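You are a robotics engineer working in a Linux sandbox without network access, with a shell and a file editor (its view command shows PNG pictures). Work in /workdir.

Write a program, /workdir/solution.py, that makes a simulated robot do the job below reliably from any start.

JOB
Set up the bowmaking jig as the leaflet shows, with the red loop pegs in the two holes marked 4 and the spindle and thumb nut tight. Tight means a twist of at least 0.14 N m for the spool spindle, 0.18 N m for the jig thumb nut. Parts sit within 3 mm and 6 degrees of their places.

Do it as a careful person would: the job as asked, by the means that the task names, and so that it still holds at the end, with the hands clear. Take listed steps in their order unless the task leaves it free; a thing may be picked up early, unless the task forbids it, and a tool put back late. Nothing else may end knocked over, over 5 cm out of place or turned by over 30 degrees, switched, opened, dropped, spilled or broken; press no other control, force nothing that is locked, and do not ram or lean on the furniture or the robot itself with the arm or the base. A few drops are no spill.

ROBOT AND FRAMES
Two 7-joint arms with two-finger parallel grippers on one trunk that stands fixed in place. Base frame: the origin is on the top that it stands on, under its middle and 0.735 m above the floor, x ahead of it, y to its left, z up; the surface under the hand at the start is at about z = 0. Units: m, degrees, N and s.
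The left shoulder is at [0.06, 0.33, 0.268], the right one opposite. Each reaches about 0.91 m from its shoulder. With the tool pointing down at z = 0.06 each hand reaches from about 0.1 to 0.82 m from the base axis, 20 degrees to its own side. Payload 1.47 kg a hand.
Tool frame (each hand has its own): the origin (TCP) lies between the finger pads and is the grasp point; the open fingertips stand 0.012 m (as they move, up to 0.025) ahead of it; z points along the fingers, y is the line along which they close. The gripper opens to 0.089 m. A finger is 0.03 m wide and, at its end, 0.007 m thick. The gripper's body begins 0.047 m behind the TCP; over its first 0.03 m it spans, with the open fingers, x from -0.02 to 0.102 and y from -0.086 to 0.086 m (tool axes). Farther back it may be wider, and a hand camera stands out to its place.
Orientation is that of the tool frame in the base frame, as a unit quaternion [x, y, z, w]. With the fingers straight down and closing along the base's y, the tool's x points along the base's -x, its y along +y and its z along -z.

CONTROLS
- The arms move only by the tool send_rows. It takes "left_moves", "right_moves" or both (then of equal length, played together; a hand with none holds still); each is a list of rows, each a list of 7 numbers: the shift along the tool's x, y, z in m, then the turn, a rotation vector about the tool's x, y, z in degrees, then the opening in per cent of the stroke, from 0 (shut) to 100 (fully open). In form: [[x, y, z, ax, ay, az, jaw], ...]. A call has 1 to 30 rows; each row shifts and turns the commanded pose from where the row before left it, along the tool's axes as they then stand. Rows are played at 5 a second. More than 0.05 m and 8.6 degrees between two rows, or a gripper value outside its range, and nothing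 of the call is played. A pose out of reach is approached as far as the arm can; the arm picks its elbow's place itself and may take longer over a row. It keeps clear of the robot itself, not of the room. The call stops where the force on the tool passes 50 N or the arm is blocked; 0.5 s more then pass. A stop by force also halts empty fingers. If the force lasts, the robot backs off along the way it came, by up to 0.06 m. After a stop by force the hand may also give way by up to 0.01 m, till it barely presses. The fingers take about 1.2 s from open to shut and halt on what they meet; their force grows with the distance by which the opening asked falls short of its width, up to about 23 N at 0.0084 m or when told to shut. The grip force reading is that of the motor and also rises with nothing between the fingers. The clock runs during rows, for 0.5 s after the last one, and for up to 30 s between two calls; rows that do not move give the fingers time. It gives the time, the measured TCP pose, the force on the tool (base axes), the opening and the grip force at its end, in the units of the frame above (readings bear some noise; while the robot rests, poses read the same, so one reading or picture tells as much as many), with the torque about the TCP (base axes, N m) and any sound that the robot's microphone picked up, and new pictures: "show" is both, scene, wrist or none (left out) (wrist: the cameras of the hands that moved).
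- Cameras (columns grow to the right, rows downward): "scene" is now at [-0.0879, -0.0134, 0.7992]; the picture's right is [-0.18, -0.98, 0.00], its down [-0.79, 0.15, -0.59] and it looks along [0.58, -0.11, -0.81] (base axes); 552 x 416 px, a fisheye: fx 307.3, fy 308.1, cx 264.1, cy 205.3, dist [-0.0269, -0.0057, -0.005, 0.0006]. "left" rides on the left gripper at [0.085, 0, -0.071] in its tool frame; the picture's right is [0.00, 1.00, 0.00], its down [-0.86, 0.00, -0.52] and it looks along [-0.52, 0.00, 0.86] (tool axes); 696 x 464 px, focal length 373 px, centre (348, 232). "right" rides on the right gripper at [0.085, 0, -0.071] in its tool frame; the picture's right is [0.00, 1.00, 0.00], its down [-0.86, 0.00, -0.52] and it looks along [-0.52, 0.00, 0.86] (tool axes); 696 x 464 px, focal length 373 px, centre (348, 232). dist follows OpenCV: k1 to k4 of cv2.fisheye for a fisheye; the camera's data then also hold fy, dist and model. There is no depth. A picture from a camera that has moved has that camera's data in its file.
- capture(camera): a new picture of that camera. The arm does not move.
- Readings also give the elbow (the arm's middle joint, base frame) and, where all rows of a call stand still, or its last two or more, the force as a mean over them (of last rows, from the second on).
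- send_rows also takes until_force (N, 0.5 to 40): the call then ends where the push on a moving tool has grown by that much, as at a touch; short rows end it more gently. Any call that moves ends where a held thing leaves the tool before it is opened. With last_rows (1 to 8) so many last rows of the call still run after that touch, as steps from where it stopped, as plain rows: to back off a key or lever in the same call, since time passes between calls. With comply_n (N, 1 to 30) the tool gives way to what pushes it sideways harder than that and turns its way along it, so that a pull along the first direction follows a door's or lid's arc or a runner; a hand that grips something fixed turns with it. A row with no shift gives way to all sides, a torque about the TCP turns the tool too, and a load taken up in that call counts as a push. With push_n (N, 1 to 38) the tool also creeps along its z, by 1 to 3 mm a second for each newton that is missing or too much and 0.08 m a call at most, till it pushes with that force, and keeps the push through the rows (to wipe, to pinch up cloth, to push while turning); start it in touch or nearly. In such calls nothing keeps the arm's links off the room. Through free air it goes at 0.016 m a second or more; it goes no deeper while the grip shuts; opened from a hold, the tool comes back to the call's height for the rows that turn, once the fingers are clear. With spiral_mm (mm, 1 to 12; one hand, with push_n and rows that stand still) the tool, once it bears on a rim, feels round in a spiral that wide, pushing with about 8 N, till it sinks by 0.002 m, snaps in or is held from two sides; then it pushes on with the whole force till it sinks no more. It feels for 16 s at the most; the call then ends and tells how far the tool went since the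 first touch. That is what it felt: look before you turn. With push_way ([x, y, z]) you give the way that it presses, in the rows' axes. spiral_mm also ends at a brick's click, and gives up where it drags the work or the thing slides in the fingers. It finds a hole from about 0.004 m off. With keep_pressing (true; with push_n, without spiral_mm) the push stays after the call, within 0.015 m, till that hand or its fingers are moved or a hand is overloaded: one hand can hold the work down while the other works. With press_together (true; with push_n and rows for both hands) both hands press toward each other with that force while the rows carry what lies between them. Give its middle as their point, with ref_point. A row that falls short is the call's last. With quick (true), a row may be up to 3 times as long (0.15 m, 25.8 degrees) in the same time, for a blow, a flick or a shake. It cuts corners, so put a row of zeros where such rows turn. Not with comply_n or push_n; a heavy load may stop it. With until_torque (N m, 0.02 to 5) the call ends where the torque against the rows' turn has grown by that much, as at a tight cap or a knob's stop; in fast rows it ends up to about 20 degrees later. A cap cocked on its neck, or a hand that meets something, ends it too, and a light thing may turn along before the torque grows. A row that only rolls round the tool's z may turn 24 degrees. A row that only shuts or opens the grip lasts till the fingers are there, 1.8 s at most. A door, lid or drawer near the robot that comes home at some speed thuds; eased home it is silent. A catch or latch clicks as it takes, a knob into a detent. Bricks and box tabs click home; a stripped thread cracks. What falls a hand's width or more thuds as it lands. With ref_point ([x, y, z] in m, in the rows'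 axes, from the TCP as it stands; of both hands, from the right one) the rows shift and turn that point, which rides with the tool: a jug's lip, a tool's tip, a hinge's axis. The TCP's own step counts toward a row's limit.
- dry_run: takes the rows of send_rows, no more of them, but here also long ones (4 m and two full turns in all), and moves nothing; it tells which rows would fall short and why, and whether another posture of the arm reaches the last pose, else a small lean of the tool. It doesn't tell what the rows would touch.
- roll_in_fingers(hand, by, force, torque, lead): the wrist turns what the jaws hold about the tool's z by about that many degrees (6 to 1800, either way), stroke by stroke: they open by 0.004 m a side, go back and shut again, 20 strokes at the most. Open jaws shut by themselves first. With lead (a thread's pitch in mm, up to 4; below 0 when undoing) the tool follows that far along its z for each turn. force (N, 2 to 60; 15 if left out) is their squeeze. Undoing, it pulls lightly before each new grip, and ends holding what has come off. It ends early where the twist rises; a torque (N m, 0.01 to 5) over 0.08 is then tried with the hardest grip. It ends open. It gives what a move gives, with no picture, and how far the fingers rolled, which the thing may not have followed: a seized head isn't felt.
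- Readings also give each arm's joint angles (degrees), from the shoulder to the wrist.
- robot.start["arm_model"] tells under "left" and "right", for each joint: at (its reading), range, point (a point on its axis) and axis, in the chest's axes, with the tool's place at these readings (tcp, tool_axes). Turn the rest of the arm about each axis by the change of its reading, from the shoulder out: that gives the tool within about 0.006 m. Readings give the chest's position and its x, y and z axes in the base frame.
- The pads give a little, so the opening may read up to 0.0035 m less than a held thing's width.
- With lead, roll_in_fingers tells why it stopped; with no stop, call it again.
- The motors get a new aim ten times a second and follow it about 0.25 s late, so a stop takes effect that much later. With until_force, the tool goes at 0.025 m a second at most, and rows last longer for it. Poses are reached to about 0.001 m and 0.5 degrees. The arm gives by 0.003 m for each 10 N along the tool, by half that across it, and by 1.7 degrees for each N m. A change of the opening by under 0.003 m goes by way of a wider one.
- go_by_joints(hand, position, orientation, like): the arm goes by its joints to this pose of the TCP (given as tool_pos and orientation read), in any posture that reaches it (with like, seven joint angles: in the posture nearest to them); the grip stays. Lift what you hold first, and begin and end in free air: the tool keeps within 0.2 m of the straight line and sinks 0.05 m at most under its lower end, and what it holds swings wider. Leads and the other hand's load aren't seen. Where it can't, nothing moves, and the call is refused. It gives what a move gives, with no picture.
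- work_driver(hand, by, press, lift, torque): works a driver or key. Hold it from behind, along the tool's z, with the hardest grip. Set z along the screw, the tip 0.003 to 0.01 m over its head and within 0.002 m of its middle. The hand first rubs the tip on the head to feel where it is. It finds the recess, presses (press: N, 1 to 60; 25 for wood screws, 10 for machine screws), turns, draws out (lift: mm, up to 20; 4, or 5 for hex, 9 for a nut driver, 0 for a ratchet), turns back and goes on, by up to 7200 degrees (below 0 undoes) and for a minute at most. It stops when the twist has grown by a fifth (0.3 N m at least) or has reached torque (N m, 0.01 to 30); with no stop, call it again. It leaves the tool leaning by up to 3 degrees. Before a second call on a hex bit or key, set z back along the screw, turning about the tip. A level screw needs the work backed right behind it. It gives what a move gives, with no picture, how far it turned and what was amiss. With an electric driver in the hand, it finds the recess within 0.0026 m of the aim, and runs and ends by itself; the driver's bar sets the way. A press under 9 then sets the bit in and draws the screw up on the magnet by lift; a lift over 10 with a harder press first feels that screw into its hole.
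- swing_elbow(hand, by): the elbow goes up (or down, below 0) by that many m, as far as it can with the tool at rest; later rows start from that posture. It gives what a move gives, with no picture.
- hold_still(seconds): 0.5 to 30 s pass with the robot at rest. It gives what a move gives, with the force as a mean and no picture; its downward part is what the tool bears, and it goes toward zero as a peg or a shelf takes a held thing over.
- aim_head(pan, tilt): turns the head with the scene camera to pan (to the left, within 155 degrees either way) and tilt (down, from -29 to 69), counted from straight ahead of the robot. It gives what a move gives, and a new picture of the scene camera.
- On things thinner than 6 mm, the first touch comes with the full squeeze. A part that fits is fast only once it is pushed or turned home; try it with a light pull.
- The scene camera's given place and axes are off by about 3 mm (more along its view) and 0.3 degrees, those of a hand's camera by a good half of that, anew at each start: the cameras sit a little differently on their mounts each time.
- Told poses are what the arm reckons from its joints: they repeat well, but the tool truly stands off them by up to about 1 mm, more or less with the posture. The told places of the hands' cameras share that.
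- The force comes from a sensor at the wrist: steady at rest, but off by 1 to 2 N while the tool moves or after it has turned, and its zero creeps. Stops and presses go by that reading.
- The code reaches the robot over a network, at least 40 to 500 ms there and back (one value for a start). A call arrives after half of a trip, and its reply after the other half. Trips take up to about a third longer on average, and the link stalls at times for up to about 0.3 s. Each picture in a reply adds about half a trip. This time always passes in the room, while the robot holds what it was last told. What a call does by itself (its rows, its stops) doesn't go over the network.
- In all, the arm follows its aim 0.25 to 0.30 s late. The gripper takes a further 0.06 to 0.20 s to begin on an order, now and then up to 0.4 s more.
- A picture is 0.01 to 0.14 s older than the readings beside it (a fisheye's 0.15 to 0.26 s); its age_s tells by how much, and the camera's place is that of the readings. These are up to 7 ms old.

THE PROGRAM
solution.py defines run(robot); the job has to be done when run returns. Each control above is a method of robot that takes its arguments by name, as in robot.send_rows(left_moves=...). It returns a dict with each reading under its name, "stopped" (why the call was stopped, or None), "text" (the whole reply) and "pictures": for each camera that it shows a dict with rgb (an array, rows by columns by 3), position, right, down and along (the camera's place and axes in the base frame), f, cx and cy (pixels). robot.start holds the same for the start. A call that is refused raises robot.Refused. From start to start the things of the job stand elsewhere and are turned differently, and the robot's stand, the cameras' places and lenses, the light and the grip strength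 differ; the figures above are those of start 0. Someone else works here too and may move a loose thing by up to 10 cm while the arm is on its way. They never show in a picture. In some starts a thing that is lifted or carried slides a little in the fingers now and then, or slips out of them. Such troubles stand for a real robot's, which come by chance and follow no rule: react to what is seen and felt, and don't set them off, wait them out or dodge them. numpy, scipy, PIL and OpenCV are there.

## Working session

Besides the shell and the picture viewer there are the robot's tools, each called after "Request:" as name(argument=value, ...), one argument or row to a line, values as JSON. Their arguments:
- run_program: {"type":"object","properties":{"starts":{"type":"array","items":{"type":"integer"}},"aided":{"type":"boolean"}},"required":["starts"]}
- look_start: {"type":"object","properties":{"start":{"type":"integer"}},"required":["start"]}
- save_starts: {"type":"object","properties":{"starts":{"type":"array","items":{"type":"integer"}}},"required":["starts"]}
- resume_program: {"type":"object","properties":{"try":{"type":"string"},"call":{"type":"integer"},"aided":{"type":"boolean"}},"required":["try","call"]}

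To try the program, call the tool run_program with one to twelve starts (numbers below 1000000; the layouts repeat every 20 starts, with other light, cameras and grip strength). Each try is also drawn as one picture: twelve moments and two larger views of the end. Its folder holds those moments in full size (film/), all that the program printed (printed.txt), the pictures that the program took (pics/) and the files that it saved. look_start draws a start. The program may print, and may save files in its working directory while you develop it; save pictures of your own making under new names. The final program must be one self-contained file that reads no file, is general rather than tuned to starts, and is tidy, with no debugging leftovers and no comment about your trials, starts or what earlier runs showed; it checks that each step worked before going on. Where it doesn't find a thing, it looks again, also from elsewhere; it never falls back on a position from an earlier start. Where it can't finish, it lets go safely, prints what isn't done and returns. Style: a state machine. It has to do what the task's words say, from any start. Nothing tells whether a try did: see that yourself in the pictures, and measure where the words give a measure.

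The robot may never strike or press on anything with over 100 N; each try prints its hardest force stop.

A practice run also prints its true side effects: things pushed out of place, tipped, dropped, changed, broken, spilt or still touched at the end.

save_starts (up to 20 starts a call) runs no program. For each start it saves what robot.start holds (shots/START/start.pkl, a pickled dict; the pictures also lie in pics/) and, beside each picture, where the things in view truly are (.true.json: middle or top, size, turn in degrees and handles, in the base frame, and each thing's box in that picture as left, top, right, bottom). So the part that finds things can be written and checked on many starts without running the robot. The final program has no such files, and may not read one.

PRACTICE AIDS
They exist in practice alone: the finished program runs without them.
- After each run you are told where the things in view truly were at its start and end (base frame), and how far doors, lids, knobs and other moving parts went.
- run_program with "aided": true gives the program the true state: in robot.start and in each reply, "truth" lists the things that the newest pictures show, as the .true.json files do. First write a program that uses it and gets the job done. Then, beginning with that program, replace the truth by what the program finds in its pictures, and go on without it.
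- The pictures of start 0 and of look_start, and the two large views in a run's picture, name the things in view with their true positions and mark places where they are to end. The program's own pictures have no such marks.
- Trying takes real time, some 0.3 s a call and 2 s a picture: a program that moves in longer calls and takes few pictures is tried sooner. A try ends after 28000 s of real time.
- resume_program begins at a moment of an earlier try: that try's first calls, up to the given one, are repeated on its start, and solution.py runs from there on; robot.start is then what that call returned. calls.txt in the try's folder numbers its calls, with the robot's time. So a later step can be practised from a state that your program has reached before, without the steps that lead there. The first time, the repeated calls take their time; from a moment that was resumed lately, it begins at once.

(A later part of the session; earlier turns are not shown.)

```bash
cd /workdir; wc -l dev/*.py; cat dev/build.sh; cat dev/ed.py
```

```text
    71 dev/arm0.py
    51 dev/base.py
    57 dev/d1.py
    88 dev/dbg.py
    15 dev/e1.py
    30 dev/e2.py
    35 dev/e3.py
    23 dev/e4.py
    41 dev/e5.py
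    34 dev/e6.py
     5 dev/ed.py
    37 dev/lib.py
    16 dev/mont.py
   121 dev/s1_geom.py
   148 dev/s2_things.py
   358 dev/s3_vision.py
   304 dev/s4_arm.py
   531 dev/s5_task.py
    27 dev/ut.py
  1992 total
#!/bin/bash
# build.sh [final]
cd /workdir
cat dev/s1_geom.py dev/s2_things.py dev/s3_vision.py dev/s4_arm.py dev/s5_task.py > solution.py
[ "$1" = final ] || cat dev/dbg.py $1 >> solution.py
python3 -m py_compile solution.py
def sub(f,a,b):
    f='/workdir/dev/'+f; s=open(f).read(); assert s.count(a)==1,(f,a,s.count(a)); open(f,'w').write(s.replace(a,b))
def between(f,a,b,new):
    f='/workdir/dev/'+f; s=open(f).read(); assert s.count(a)==1,(f,a,s.count(a)); i=s.index(a); j=s.index(b,i) if b else len(s); open(f,'w').write(s[:i]+new+s[j:])
G,T,V,A,K='s1_geom.py','s2_things.py','s3_vision.py','s4_arm.py','s5_task.py'
```

```bash
cd /workdir; cat dev/s1_geom.py dev/s2_things.py
```

```text
"""Set up the bowmaking jig: two dowels, two loop pegs, spindle, spool, washer and thumb nut.

All things are found with the hand cameras. Poses are 4 x 4 matrices in the base frame; units are m, degrees and N.
"""

from dataclasses import dataclass
from enum import Enum, auto
from functools import lru_cache
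from itertools import combinations, product

import cv2
import numpy as np
from scipy import ndimage, optimize
from scipy.spatial.transform import Rotation

# ---------------------------------------------------------------- geometry

UP = np.array([0.0, 0.0, 1.0])


def unit(v):
    return v / np.maximum(np.linalg.norm(v, axis=-1, keepdims=True), 1e-12)


def wrap(degrees):
    return (degrees + 180.0) % 360.0 - 180.0


def heading(v):
    return np.degrees(np.arctan2(v[1], v[0]))


def direction(degrees):
    return np.array([np.cos(np.radians(degrees)), np.sin(np.radians(degrees)), 0.0])


def angle_between(a, b):
    return np.degrees(np.arctan2(np.linalg.norm(np.cross(a, b)), np.dot(a, b)))


def turn(rotation_vector):
    return Rotation.from_rotvec(rotation_vector, degrees=True).as_matrix()


def swing(a, b):
    """The shortest rotation that takes direction a to direction b."""
    return turn(unit(np.cross(a, b)) * angle_between(a, b))


def frame(position, rotation=np.eye(3)):
    pose = np.eye(4)
    pose[:3, :3], pose[:3, 3] = rotation, position
    return pose


def from_step(step):
    """The pose made by a shift and a rotation vector."""
    return frame(step[:3], turn(step[3:]))


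def step_between(a, b):
    """The shift and the rotation vector, in a's axes, that lead from pose a to pose b."""
    apart = np.linalg.inv(a) @ b
    return np.concatenate([apart[:3, 3], Rotation.from_matrix(apart[:3, :3]).as_rotvec(degrees=True)])


def distance(a, b):
    return np.linalg.norm(a[:3, 3] - b[:3, 3])


def alike(a, b, shift, degrees):
    return distance(a, b) < shift and np.linalg.norm(step_between(a, b)[3:]) < degrees


def tilt(pose):
    return angle_between(pose[:3, 2], UP)


def shifted(pose, by):
    return frame(pose[:3, 3] + by, pose[:3, :3])


def at_least(pose, z):
    return shifted(pose, UP * max(0.0, z - pose[2, 3]))


def to_outer(pose, points):
    return points @ pose[:3, :3].T + pose[:3, 3]


def to_inner(pose, points):
    return (points - pose[:3, 3]) @ pose[:3, :3]


def tool_rotation(yaw, lean=0.0):
    """Fingers down with the camera on the side `yaw`; a positive lean raises the camera."""
    return turn(UP * yaw) @ np.diag([1.0, -1.0, -1.0]) @ turn([0, lean, 0])


def tool_yaw(pose):
    return heading(swing(pose[:3, 2], -UP) @ pose[:3, 0])


def within(points, area, margin=0.0):
    """Whether points lie in an area (x from, x to, y from, y to)."""
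    x, y = points[..., 0], points[..., 1]
    return (x > area[0] - margin) & (x < area[1] + margin) & (y > area[2] - margin) & (y < area[3] + margin)


def grid(area, step, z=0.0):
    x, y = np.meshgrid(np.arange(area[0], area[1], step), np.arange(area[2], area[3], step), indexing="ij")
    return np.dstack([x, y, np.full_like(x, z)])


def circle(centre, radius, spacing=0.0015):
    """Points and tangents of a circle about the z direction."""
    angles = np.linspace(0, 2 * np.pi, max(16, int(2 * np.pi * radius / spacing)), endpoint=False)
    cos, sin = np.cos(angles), np.sin(angles)
    return centre + radius * np.column_stack([cos, sin, 0 * cos]), np.column_stack([-sin, cos, 0 * cos])


# ---------------------------------------------------------------- the kit


@dataclass(frozen=True)
class Part:
    """A round part. Its frame has the origin at its foot and z along its axis."""

    name: str
    barrels: tuple  # (from, to, radius) of the cylinders that make up its shape
    coloured: int  # so many of the first barrels have the colour below
    colour: tuple  # ranges of warmth, tint and lightness, measured against the board's wood
    grip: float  # the height at which it is gripped
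    width: float  # its width there
    bore: float = 0.0  # the radius of its through hole
    sunk: float = 0.0  # how deep it stands in its holder
    lying: float = 90.0  # its tilt when it lies on its side
    reversible: bool = True

    @property
    def length(self):
        return max(top for _, top, _ in self.barrels)

    @property
    def radius(self):
        return max(radius for _, _, radius in self.barrels)

    def middle(self, pose):
        return to_outer(pose, UP * self.length / 2)

    def placed(self, middle, rotation):
        return frame(middle - rotation[:, 2] * self.length / 2, rotation)

    def reversed(self, pose):
        return pose @ from_step([0, 0, self.length, 0, 180, 0])

    def same_pose(self, a, b):
        crossing = np.linalg.norm(np.cross(a[:3, 2], b[:3, 2]))
        return np.linalg.norm(self.middle(a) - self.middle(b)) < 0.004 and crossing * self.length < 0.006

    def lowest(self, pose):
        rise, sideways = pose[2, 2], np.hypot(pose[0, 2], pose[1, 2])
        return pose[2, 3] + min(z * rise - radius * sideways for *ends, radius in self.barrels for z in ends)

    def rims(self, pose, start=0.0):
        """For each barrel, points round its two ends; what lies below `start` is left out."""
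        return [to_outer(pose, np.vstack([circle(UP * max(z, start), radius, 0.005)[0] for z in ends]))
                for *ends, radius in self.barrels]


DOWEL = Part("dowel", ((0.001, 0.119, 0.005), (0.0, 0.12, 0.004)),
             1, ((-0.17, 0.35), (0.03, 0.2), (-9, -0.25)), grip=0.088, width=0.01, sunk=0.018)
PEG = Part("loop peg", ((0.016, 0.064, 0.008), (0.016, 0.066, 0.0062), (0.0015, 0.016, 0.004), (0.0, 0.016, 0.0028)),
           2, ((0.0, 9), (0.35, 9), (-9, 9)), grip=0.044, width=0.016, sunk=0.016, reversible=False)
SPINDLE = Part("spindle", ((0.0005, 0.0135, 0.0156), (0.0, 0.063, 0.006), (0.0, 0.075, 0.003)),
               2, ((-0.6, -0.11), (-0.06, 0.11), (-9, -0.2)), grip=0.042, width=0.012, lying=101.5, reversible=False)
SPOOL = Part("spool", ((0.0, 0.002, 0.028), (0.04, 0.042, 0.028), (0.0, 0.042, 0.0265)),
             3, ((-0.5, 0.15), (-9, -0.29), (-9, 9)), grip=0.026, width=0.056, bore=0.0065)
WASHER = Part("washer", ((0.0, 0.009, 0.0168),),
              1, ((-0.5, -0.095), (-0.08, 0.06), (-0.5, 9)), grip=0.0045, width=0.0335, bore=0.0066)
NUT = Part("thumb nut", ((0.0, 0.012, 0.0127),),
           1, ((0.24, 9), (-0.6, -0.11), (-9, 9)), grip=0.006, width=0.0255, bore=0.0036)

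# The jig's frame has its origin on the jig's top at the zero mark; the numerals lie toward -x.
INCH = 0.0254
BOARD_TOP, HOLDER_TOP, JIG_TOP = 0.009, 0.03, 0.036
JIG_HOLES = np.array([[side * 0.009, 0.0, 0.00525] for side in (1, -1)]
                     + [[0.0, mark * INCH, 0.00425] for mark in (-5, -4, -3, -2, 2, 3, 4, 5)])  # x, y, radius
STUD = (0.0, -0.185)
THREAD_PITCH_MM = 1.0
NUMERALS_AREA = (-0.041, -0.029, -0.135, 0.135)
JIG_AREA = (-0.048, 0.048, -0.23, 0.15)
HOLDER_AREA = (-0.016, 0.016, -0.03, 0.03)  # round each of its holes
BOARD_AREA = (-0.22, 0.355, -0.48, 0.40)
LEAFLET_AREA = (0.155, 0.355, -0.255, 0.175)
LEAFLET_SLOPE = 1.4


@dataclass(frozen=True)
class Step:
    """One step of the leaflet. Heights are those of the part's foot over the jig's top."""

    name: str
    part: Part
    spot: tuple  # on the jig
    entry: float  # where the part would stop if it missed its hole
    seat: float  # where it ends
    thread: float = 0.0  # the way down to the seat that is screwed
    twist: float = 0.0  # what counts as tight, in N m

    def pose(self, jig, height=None):
        return frame(to_outer(jig, np.array([*self.spot, self.seat if height is None else height])))

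    def holds(self, jig, pose):
        """Whether a part at this pose is on its seat or, if it is screwed, somewhere on its thread."""
        off = pose[:3, 3] - self.pose(jig, self.seat + self.thread / 2)[:3, 3]
        return np.hypot(*off[:2]) < 0.004 and abs(off[2]) < self.thread / 2 + 0.0025 and tilt(pose) < 8


STEPS = (
    Step("first dowel in its centre hole", DOWEL, (-0.009, 0.0), 0.0, -0.018),
    Step("second dowel in its centre hole", DOWEL, (0.009, 0.0), 0.0, -0.018),
    Step("first loop peg in a hole marked 4", PEG, (0.0, -4 * INCH), 0.0, -0.016),
    Step("second loop peg in a hole marked 4", PEG, (0.0, 4 * INCH), 0.0, -0.016),
    Step("spindle tight on the stud", SPINDLE, STUD, 0.009, 0.0, thread=0.006, twist=0.14),
    Step("spool on the spindle", SPOOL, STUD, 0.075, 0.014),
    Step("washer on the spool", WASHER, STUD, 0.075, 0.056),
    Step("thumb nut tight on the spindle", NUT, STUD, 0.075, 0.065, thread=0.006, twist=0.18),
)

# ---------------------------------------------------------------- the hand, in its tool frame

STROKE = 0.089
PALM = 0.046  # behind the TCP
CAMERA = frame([0.085, 0.0, -0.071], turn([0, -31.3, 0]) @ turn([0, 0, 90]))
HAND_BLOCKS = (  # x, y and z ranges of the links, the camera, the body and the wrist
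    ((-0.02, 0.02), (-0.075, 0.075), (-0.077, -PALM)),
    ((0.02, 0.102), (-0.05, 0.05), (-0.12, -0.047)),
    ((-0.04, 0.04), (-0.06, 0.06), (-0.16, -0.077)),
    ((-0.05, 0.05), (-0.05, 0.05), (-0.26, -0.16)),
)


def fingertip(opening):
    """How far the fingertips stand ahead of the TCP; they swing on a parallel linkage."""
    return np.sqrt(0.055 ** 2 - ((opening - 0.018) / 2) ** 2) - 0.03


def finger_blocks(opening):
    """The x, y and z ranges of the blocks that make up both fingers."""
    inner, tip = opening / 2, fingertip(opening)
    pieces = ((0.015, 0.008, 0.0, 0.02), (0.015, 0.013, 0.02, 0.045), (0.018, 0.03, 0.045, 0.065))
    return [((-half, half), sorted([side * inner, side * (inner + thick)]), (tip - far, tip - near))
            for side in (1, -1) for half, thick, near, far in pieces]


def surface(block, step):
    axes = [np.linspace(low, high, int((high - low) / step) + 2) for low, high in block]
    points = np.array(np.meshgrid(*axes)).reshape(3, -1).T
    return points[((points == points.min(0)) | (points == points.max(0))).any(1)]


@lru_cache(maxsize=None)
def hand_points(*openings):
    """Points all over the hand, with the fingers at each of these openings."""
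    fingers = [surface(block, 0.005) for opening in openings for block in finger_blocks(opening)]
    return np.vstack(fingers + [surface(block, 0.009) for block in HAND_BLOCKS])
```

```bash
cd /workdir; cat dev/s4_arm.py
```

```text
# ---------------------------------------------------------------- free space

TABLE_AREA = (-0.3, 0.9, -0.95, 0.8)
CELL = 0.001
TALL = 0.6
ARM_BASES = np.array([[0.06, 0.33, TALL], [0.06, -0.33, TALL]])
ARM_BASE_RADIUS = 0.066
TRUNK_AREA = (-0.3, 0.06, -0.04, 0.04)


def cells(points):
    return np.int32((points[..., :2] - [TABLE_AREA[0], TABLE_AREA[2]]) / CELL + 0.5)


def slab(pose, area, top):
    """The corners of an area of a frame, at a height in the base frame."""
    return to_outer(pose, np.array(list(product(area[:2], area[2:], [top - pose[2, 3]]))))


class Relief:
    """The height of whatever stands at each spot of the table."""

    def __init__(self, blocks, margin):
        heights = np.zeros(cells(np.array(TABLE_AREA[1::2])), np.float32)
        for block in sorted(blocks, key=lambda block: block[:, 2].max()):
            cv2.fillConvexPoly(heights, cv2.convexHull(cells(block)[:, ::-1].copy()), float(block[:, 2].max()))
        self.heights = cv2.dilate(heights, np.ones((2 * round(margin / CELL) + 1,) * 2, np.uint8))

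    def at(self, points):
        index = np.clip(cells(points), 0, np.array(self.heights.shape) - 1)
        return self.heights[index[..., 0], index[..., 1]]

    def gap(self, pose, points):
        """How far these points of a frame stay above everything."""
        points = to_outer(pose, points)
        return (points[:, 2] - self.at(points)).min()


class Bench:
    """What is known of the table: the board, the jig, the holders and the parts."""

    def __init__(self, jig):
        self.board = self.jig = jig
        self.holder_holes = []
        self.loose = {step.part: [] for step in STEPS}
        self.done = []
        _, back, right, left = BOARD_AREA
        self.room = [slab(jig, BOARD_AREA, BOARD_TOP), slab(np.eye(4), TRUNK_AREA, TALL),
                     slab(jig, (-1, 1, -1, right - 0.07), 0.08), slab(jig, (-1, 1, left + 0.07, 1), 0.08),  # stock
                     slab(jig, (back, 1, -1, 1), TALL), slab(jig, (-1, 1, left + 0.22, 1), TALL)]  # walls
        self.room += [circle(base, ARM_BASE_RADIUS)[0] for base in ARM_BASES]
        for x in np.arange(*LEAFLET_AREA[:2], 0.005):
            self.room.append(slab(jig, (x - 0.005, *LEAFLET_AREA[1:]), leaflet_height(np.array([x])) + 0.015))

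    def relief(self, margin, parts=True, without=None):
        blocks = [*self.room, slab(self.jig, JIG_AREA, JIG_TOP)]
        blocks += [slab(frame(hole, self.board[:3, :3]), HOLDER_AREA, HOLDER_TOP) for hole in self.holder_holes]
        if parts:
            things = [(step.part, step.pose(self.jig)) for step in self.done]
            things += [(part, pose) for part, poses in self.loose.items() for pose in poses if pose is not without]
            blocks += [rim for part, pose in things for rim in part.rims(pose)]
        return Relief(blocks, margin)

    def pending(self, part):
        return [step for step in STEPS if step.part is part and step not in self.done]

    def search(self, part, pictures, near=None):
        """Poses in which the pictures show such a part that is not yet done with, the best first."""
        fixed, pending = self.relief(0.0, parts=False), self.pending(part)
        seats = [part.middle(step.pose(self.jig)) for step in self.done if step.part is part]

        def region(point):
            return (fixed.at(point) < min(JIG_TOP + 0.001, point[2] + 0.002) and point[0] > 0
                    and all(np.linalg.norm(point - seat) > 0.011 for seat in seats)
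                    and (near is None or np.linalg.norm((point - near)[:2]) < 0.16))

        hints = self.loose[part] + [step.pose(self.jig, step.seat + step.thread / 2) for step in pending]
        found = find_parts(part, pictures, region, len(pending) + 1, hints)
        return [pose for pose, quality in found
                if quality > 0.25 and region(part.middle(pose)) and part.lowest(pose) > -0.008][:len(pending)]

    def note(self, part, poses):
        """Take these as the places of such parts, the likeliest first."""
        self.loose[part] = [pose for index, pose in enumerate(poses)
                            if all(np.linalg.norm(part.middle(pose) - part.middle(other)) > 0.014
                                   for other in poses[:index])][:len(self.pending(part))]
        for pose in self.loose[part]:
            new = all(np.linalg.norm((pose[:3, 3] - hole)[:2]) > 0.015 for hole in self.holder_holes)
            if new and buried(part, pose) and not within(to_inner(self.jig, pose[:3, 3]), JIG_AREA):
                self.holder_holes.append(pose[:3, 3])

    def forget(self, part, pose):
        self.loose[part] = [other for other in self.loose[part] if other is not pose]

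    def free_spots(self):
        """Places on the board with room all round."""
        roomy = self.relief(0.06)
        spots = to_outer(self.board, grid(BOARD_AREA, 0.02, BOARD_TOP - JIG_TOP))
        return spots[(roomy.at(spots) < BOARD_TOP + 0.001) & within(to_inner(self.board, spots), BOARD_AREA, -0.06)]


# ---------------------------------------------------------------- the arms

FLIGHT_HEIGHT = 0.22  # clears the dowels even where a move by joints sags
LEFT_ELBOW_LIMIT = 0.44  # keeps the left arm off the wall beside the table
JOINT_MARGINS = np.array([15, 25, 0, 2, 30, 10, 20])


class Trouble(Exception):
    """Something did not go as planned."""


class Arm:
    """One arm with its gripper and camera."""

    def __init__(self, robot, side):
        self.robot, self.side, self.sign = robot, side, 1 if side == "left" else -1
        self.reply = robot.start
        model = robot.start["arm_model"][side]
        self.pivots = np.array(model["point"]) + robot.start["chest position"]
        self.axes = unit(np.array(model["axis"]))
        self.model_angles, self.model_pose = np.array(model["at"]), self.pose
        self.limits = np.array(model["range"]).T + [JOINT_MARGINS, -JOINT_MARGINS]
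        self.opening = STROKE  # as last ordered
        self.mount = np.eye(4)  # the correction of the camera's told place
        self.jig = None  # the jig's frame by this arm's own reckoning
        self.load = self.held = None  # the part in the fingers and its pose in the tool frame

    def read(self, name):
        return np.array(self.reply[f"{self.side}_{name}"], float)

    @property
    def pose(self):
        return frame(self.read("tool_pos"), Rotation.from_quat(self.read("orientation")).as_matrix())

    @property
    def width(self):
        return float(self.read("gripper_width"))

    def polar(self, pose):
        """A tool pose as bearing and distance from the shoulder, height, and twist against the bearing."""
        away = pose[:3, 3] - self.pivots[0]
        return np.array([heading(away), np.hypot(*away[:2]), pose[2, 3], wrap(tool_yaw(pose) - heading(away))])

    def effort(self, pose):
        """How awkward a tool pose is for this arm."""
        _, reach, _, twist = self.polar(pose)
        return 40 * abs(reach - 0.4) + (twist / 70) ** 2

    def posture(self, goal):
        """Joint angles that reach the goal with the elbow up and clear of the wall, or None."""
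        def motions(free):
            turns = turn(self.axes * (np.insert(free, 2, 0.0) - self.model_angles)[:, None])
            chain = [np.eye(4)]
            for pivot, rotation in zip(self.pivots, turns):
                chain.append(chain[-1] @ frame(pivot - rotation @ pivot, rotation))
            return chain

        def miss(free):
            return step_between(goal, motions(free)[-1] @ self.model_pose) * [300, 300, 300, 1, 1, 1]

        bearing, _, _, twist = self.polar(goal)
        limits = np.delete(self.limits, 2, axis=1)
        guess = np.clip([-self.sign * bearing, -10, 130, 0, 65, self.sign * twist], *limits)
        solved = optimize.least_squares(miss, guess, bounds=limits, x_scale=30, max_nfev=25, gtol=1e-3)
        elbow = to_outer(motions(solved.x)[3], self.pivots[3])
        return np.insert(solved.x, 2, 0.0) if solved.cost < 0.02 and elbow[1] < LEFT_ELBOW_LIMIT else None

    def can_reach(self, *poses):
        return all(self.posture(pose) is not None for pose in poses)

    def rows(self, path, stride, degrees=8.0):
        rows, last = [], self.pose
        for goal in path:
            step = step_between(last, goal)
            count = int(max(np.linalg.norm(step[:3]) / stride, np.linalg.norm(step[3:]) / degrees)) + 1
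            poses = [last @ from_step(step * i / count) for i in range(count + 1)]
            rows += [step_between(a, b).tolist() for a, b in zip(poses, poses[1:])]
            last = goal
        return [[*row, 100 * self.opening / STROKE] for row in rows]

    def send(self, rows, **options):
        """Play rows; tells whether they ended at a touch that was asked for."""
        for first in range(0, len(rows), 30):
            self.reply = self.robot.send_rows(**{f"{self.side}_moves": rows[first:first + 30]}, **options)
            stopped = self.reply["stopped"]
            if self.load and (self.width < self.load.width - 0.005 or "left the tool" in (stopped or "")):
                self.load = self.held = None
                raise Trouble("the part slipped out of the fingers")
            if stopped and "as was asked" not in stopped:
                raise Trouble(stopped)
            if stopped:
                return True
        return False

    def move(self, *path, stride=0.04, **options):
        touched = self.send(self.rows([*path, path[-1]], stride), **options)
        if not touched and distance(self.pose, path[-1]) > 0.005:
            raise Trouble(f"the {self.side} arm fell short")
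        return touched

    def feel_to(self, goal, stride=0.004, force=4.0):
        """Go straight and slowly; tells whether something was touched on the way."""
        return self.move(goal, stride=stride, until_force=force)

    def settle(self, goal):
        """Work off the small error with which a move ends."""
        for _ in range(4):
            error = step_between(self.pose, goal)
            if np.linalg.norm(error[:3]) < 0.0003:
                return
            self.move(self.pose @ from_step(0.6 * error))

    def set_opening(self, opening):
        opening = float(np.clip(opening, 0.0, STROKE))
        if opening != self.opening:
            self.opening = opening
            self.send(self.rows([self.pose], 1.0))

    def let_go(self):
        self.load = self.held = None
        self.set_opening(self.width + 0.012)

    def release(self):
        """Lower what is held till it rests, let go and draw the hand up."""
        if self.load:
            self.feel_to(shifted(self.pose, -UP * self.pose[2, 3]), stride=0.003)
        self.let_go()
        self.move(at_least(self.pose, FLIGHT_HEIGHT), stride=0.02)

    def roll(self, degrees, torque):
        """Screw on what is between the fingers; returns how far they rolled and why they stopped, if they did."""
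        self.reply = self.robot.roll_in_fingers(hand=self.side, by=degrees, lead=THREAD_PITCH_MM, torque=torque)
        self.opening = self.width
        reason = self.reply["text"].partition("stopped:")[2].partition("\n")[0]
        return float(self.reply.get("fingers rolled", 0.0)), reason

    def rehearse(self, *path):
        reply = self.robot.dry_run(**{f"{self.side}_moves": self.rows(path, 2.0, 170.0)})
        if "fall short" in reply["text"]:
            raise Trouble(reply["text"])

    def route(self, goal, height):
        """Poses from above here to above the goal, curving round the shoulder without winding up the wrist."""
        start, goal = at_least(self.pose, height), at_least(goal, height)
        a, b = self.polar(start), self.polar(goal)
        wrist = self.sign * self.read("joint angles")[6]
        a[3] = wrist + wrap(a[3] - wrist)
        count = int(max(distance(start, goal) / 0.022, abs(b[3] - a[3] + b[0] - a[0]) / 7,
                        angle_between(start[:3, 2], goal[:3, 2]) / 7)) + 2
        path = []
        for share in np.linspace(0, 1, count):
            bearing, reach, z, twist = a + share * (b - a)
            fingers = start[:3, 2] + share * (goal[:3, 2] - start[:3, 2])
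            position = self.pivots[0] * [1, 1, 0] + reach * direction(bearing) + z * UP
            path.append(frame(position, swing(-UP, fingers) @ tool_rotation(bearing + twist)))
        return path

    def travel(self, goal, relief):
        """Go up, across and down to the goal, as low as clears everything."""
        points = hand_points(round(self.width, 3))
        if self.load:
            points = np.vstack([points, *self.load.rims(self.held)])
        for height in np.arange(0.05, 0.35, 0.01):
            path = self.route(goal, height)
            if all(relief.gap(pose, points) > 0.012 for pose in path):
                break
        else:
            raise Trouble("no way across is clear")
        self.rehearse(*path[:-1:len(path) // 12 + 1], path[-1], goal)
        if distance(self.pose, path[0]) > 0.001:
            self.move(path[0])
        self.move(*path[1:])
        if distance(path[-1], goal) > 0.001 and self.feel_to(goal, stride=0.01):
            raise Trouble("something is in the way")

    def fly(self, goal):
        """Take the empty hand to a high goal by the joints, which also brings the elbow back up."""
        if self.pose[2, 3] < FLIGHT_HEIGHT - 0.01:
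            self.move(at_least(self.pose, FLIGHT_HEIGHT))
        angles = self.posture(goal)
        if angles is None:
            raise Trouble(f"the {self.side} arm has no posture for this pose")
        orientation = Rotation.from_matrix(goal[:3, :3]).as_quat()
        self.reply = self.robot.go_by_joints(hand=self.side, position=goal[:3, 3].tolist(),
                                             orientation=orientation.tolist(), like=angles.tolist())
        if self.reply["stopped"]:
            raise Trouble(self.reply["stopped"])

    def park(self):
        goal = frame([0.42, 0.37, 0.32], tool_rotation(0)) if self.side == "left" else \
            frame([0.2, -0.68, 0.32], tool_rotation(-70))
        if distance(self.pose, goal) > 0.01:
            self.fly(goal)

    def look(self, board=None):
        """A picture taken at rest; with the board's frame, its colours are measured too."""
        self.reply = self.robot.hold_still(seconds=0.5)
        picture = Picture(self.robot.capture(camera=self.side)["pictures"][self.side], self.mount, self.width)
        if board is not None:
            picture.balance(board)
        return picture
```

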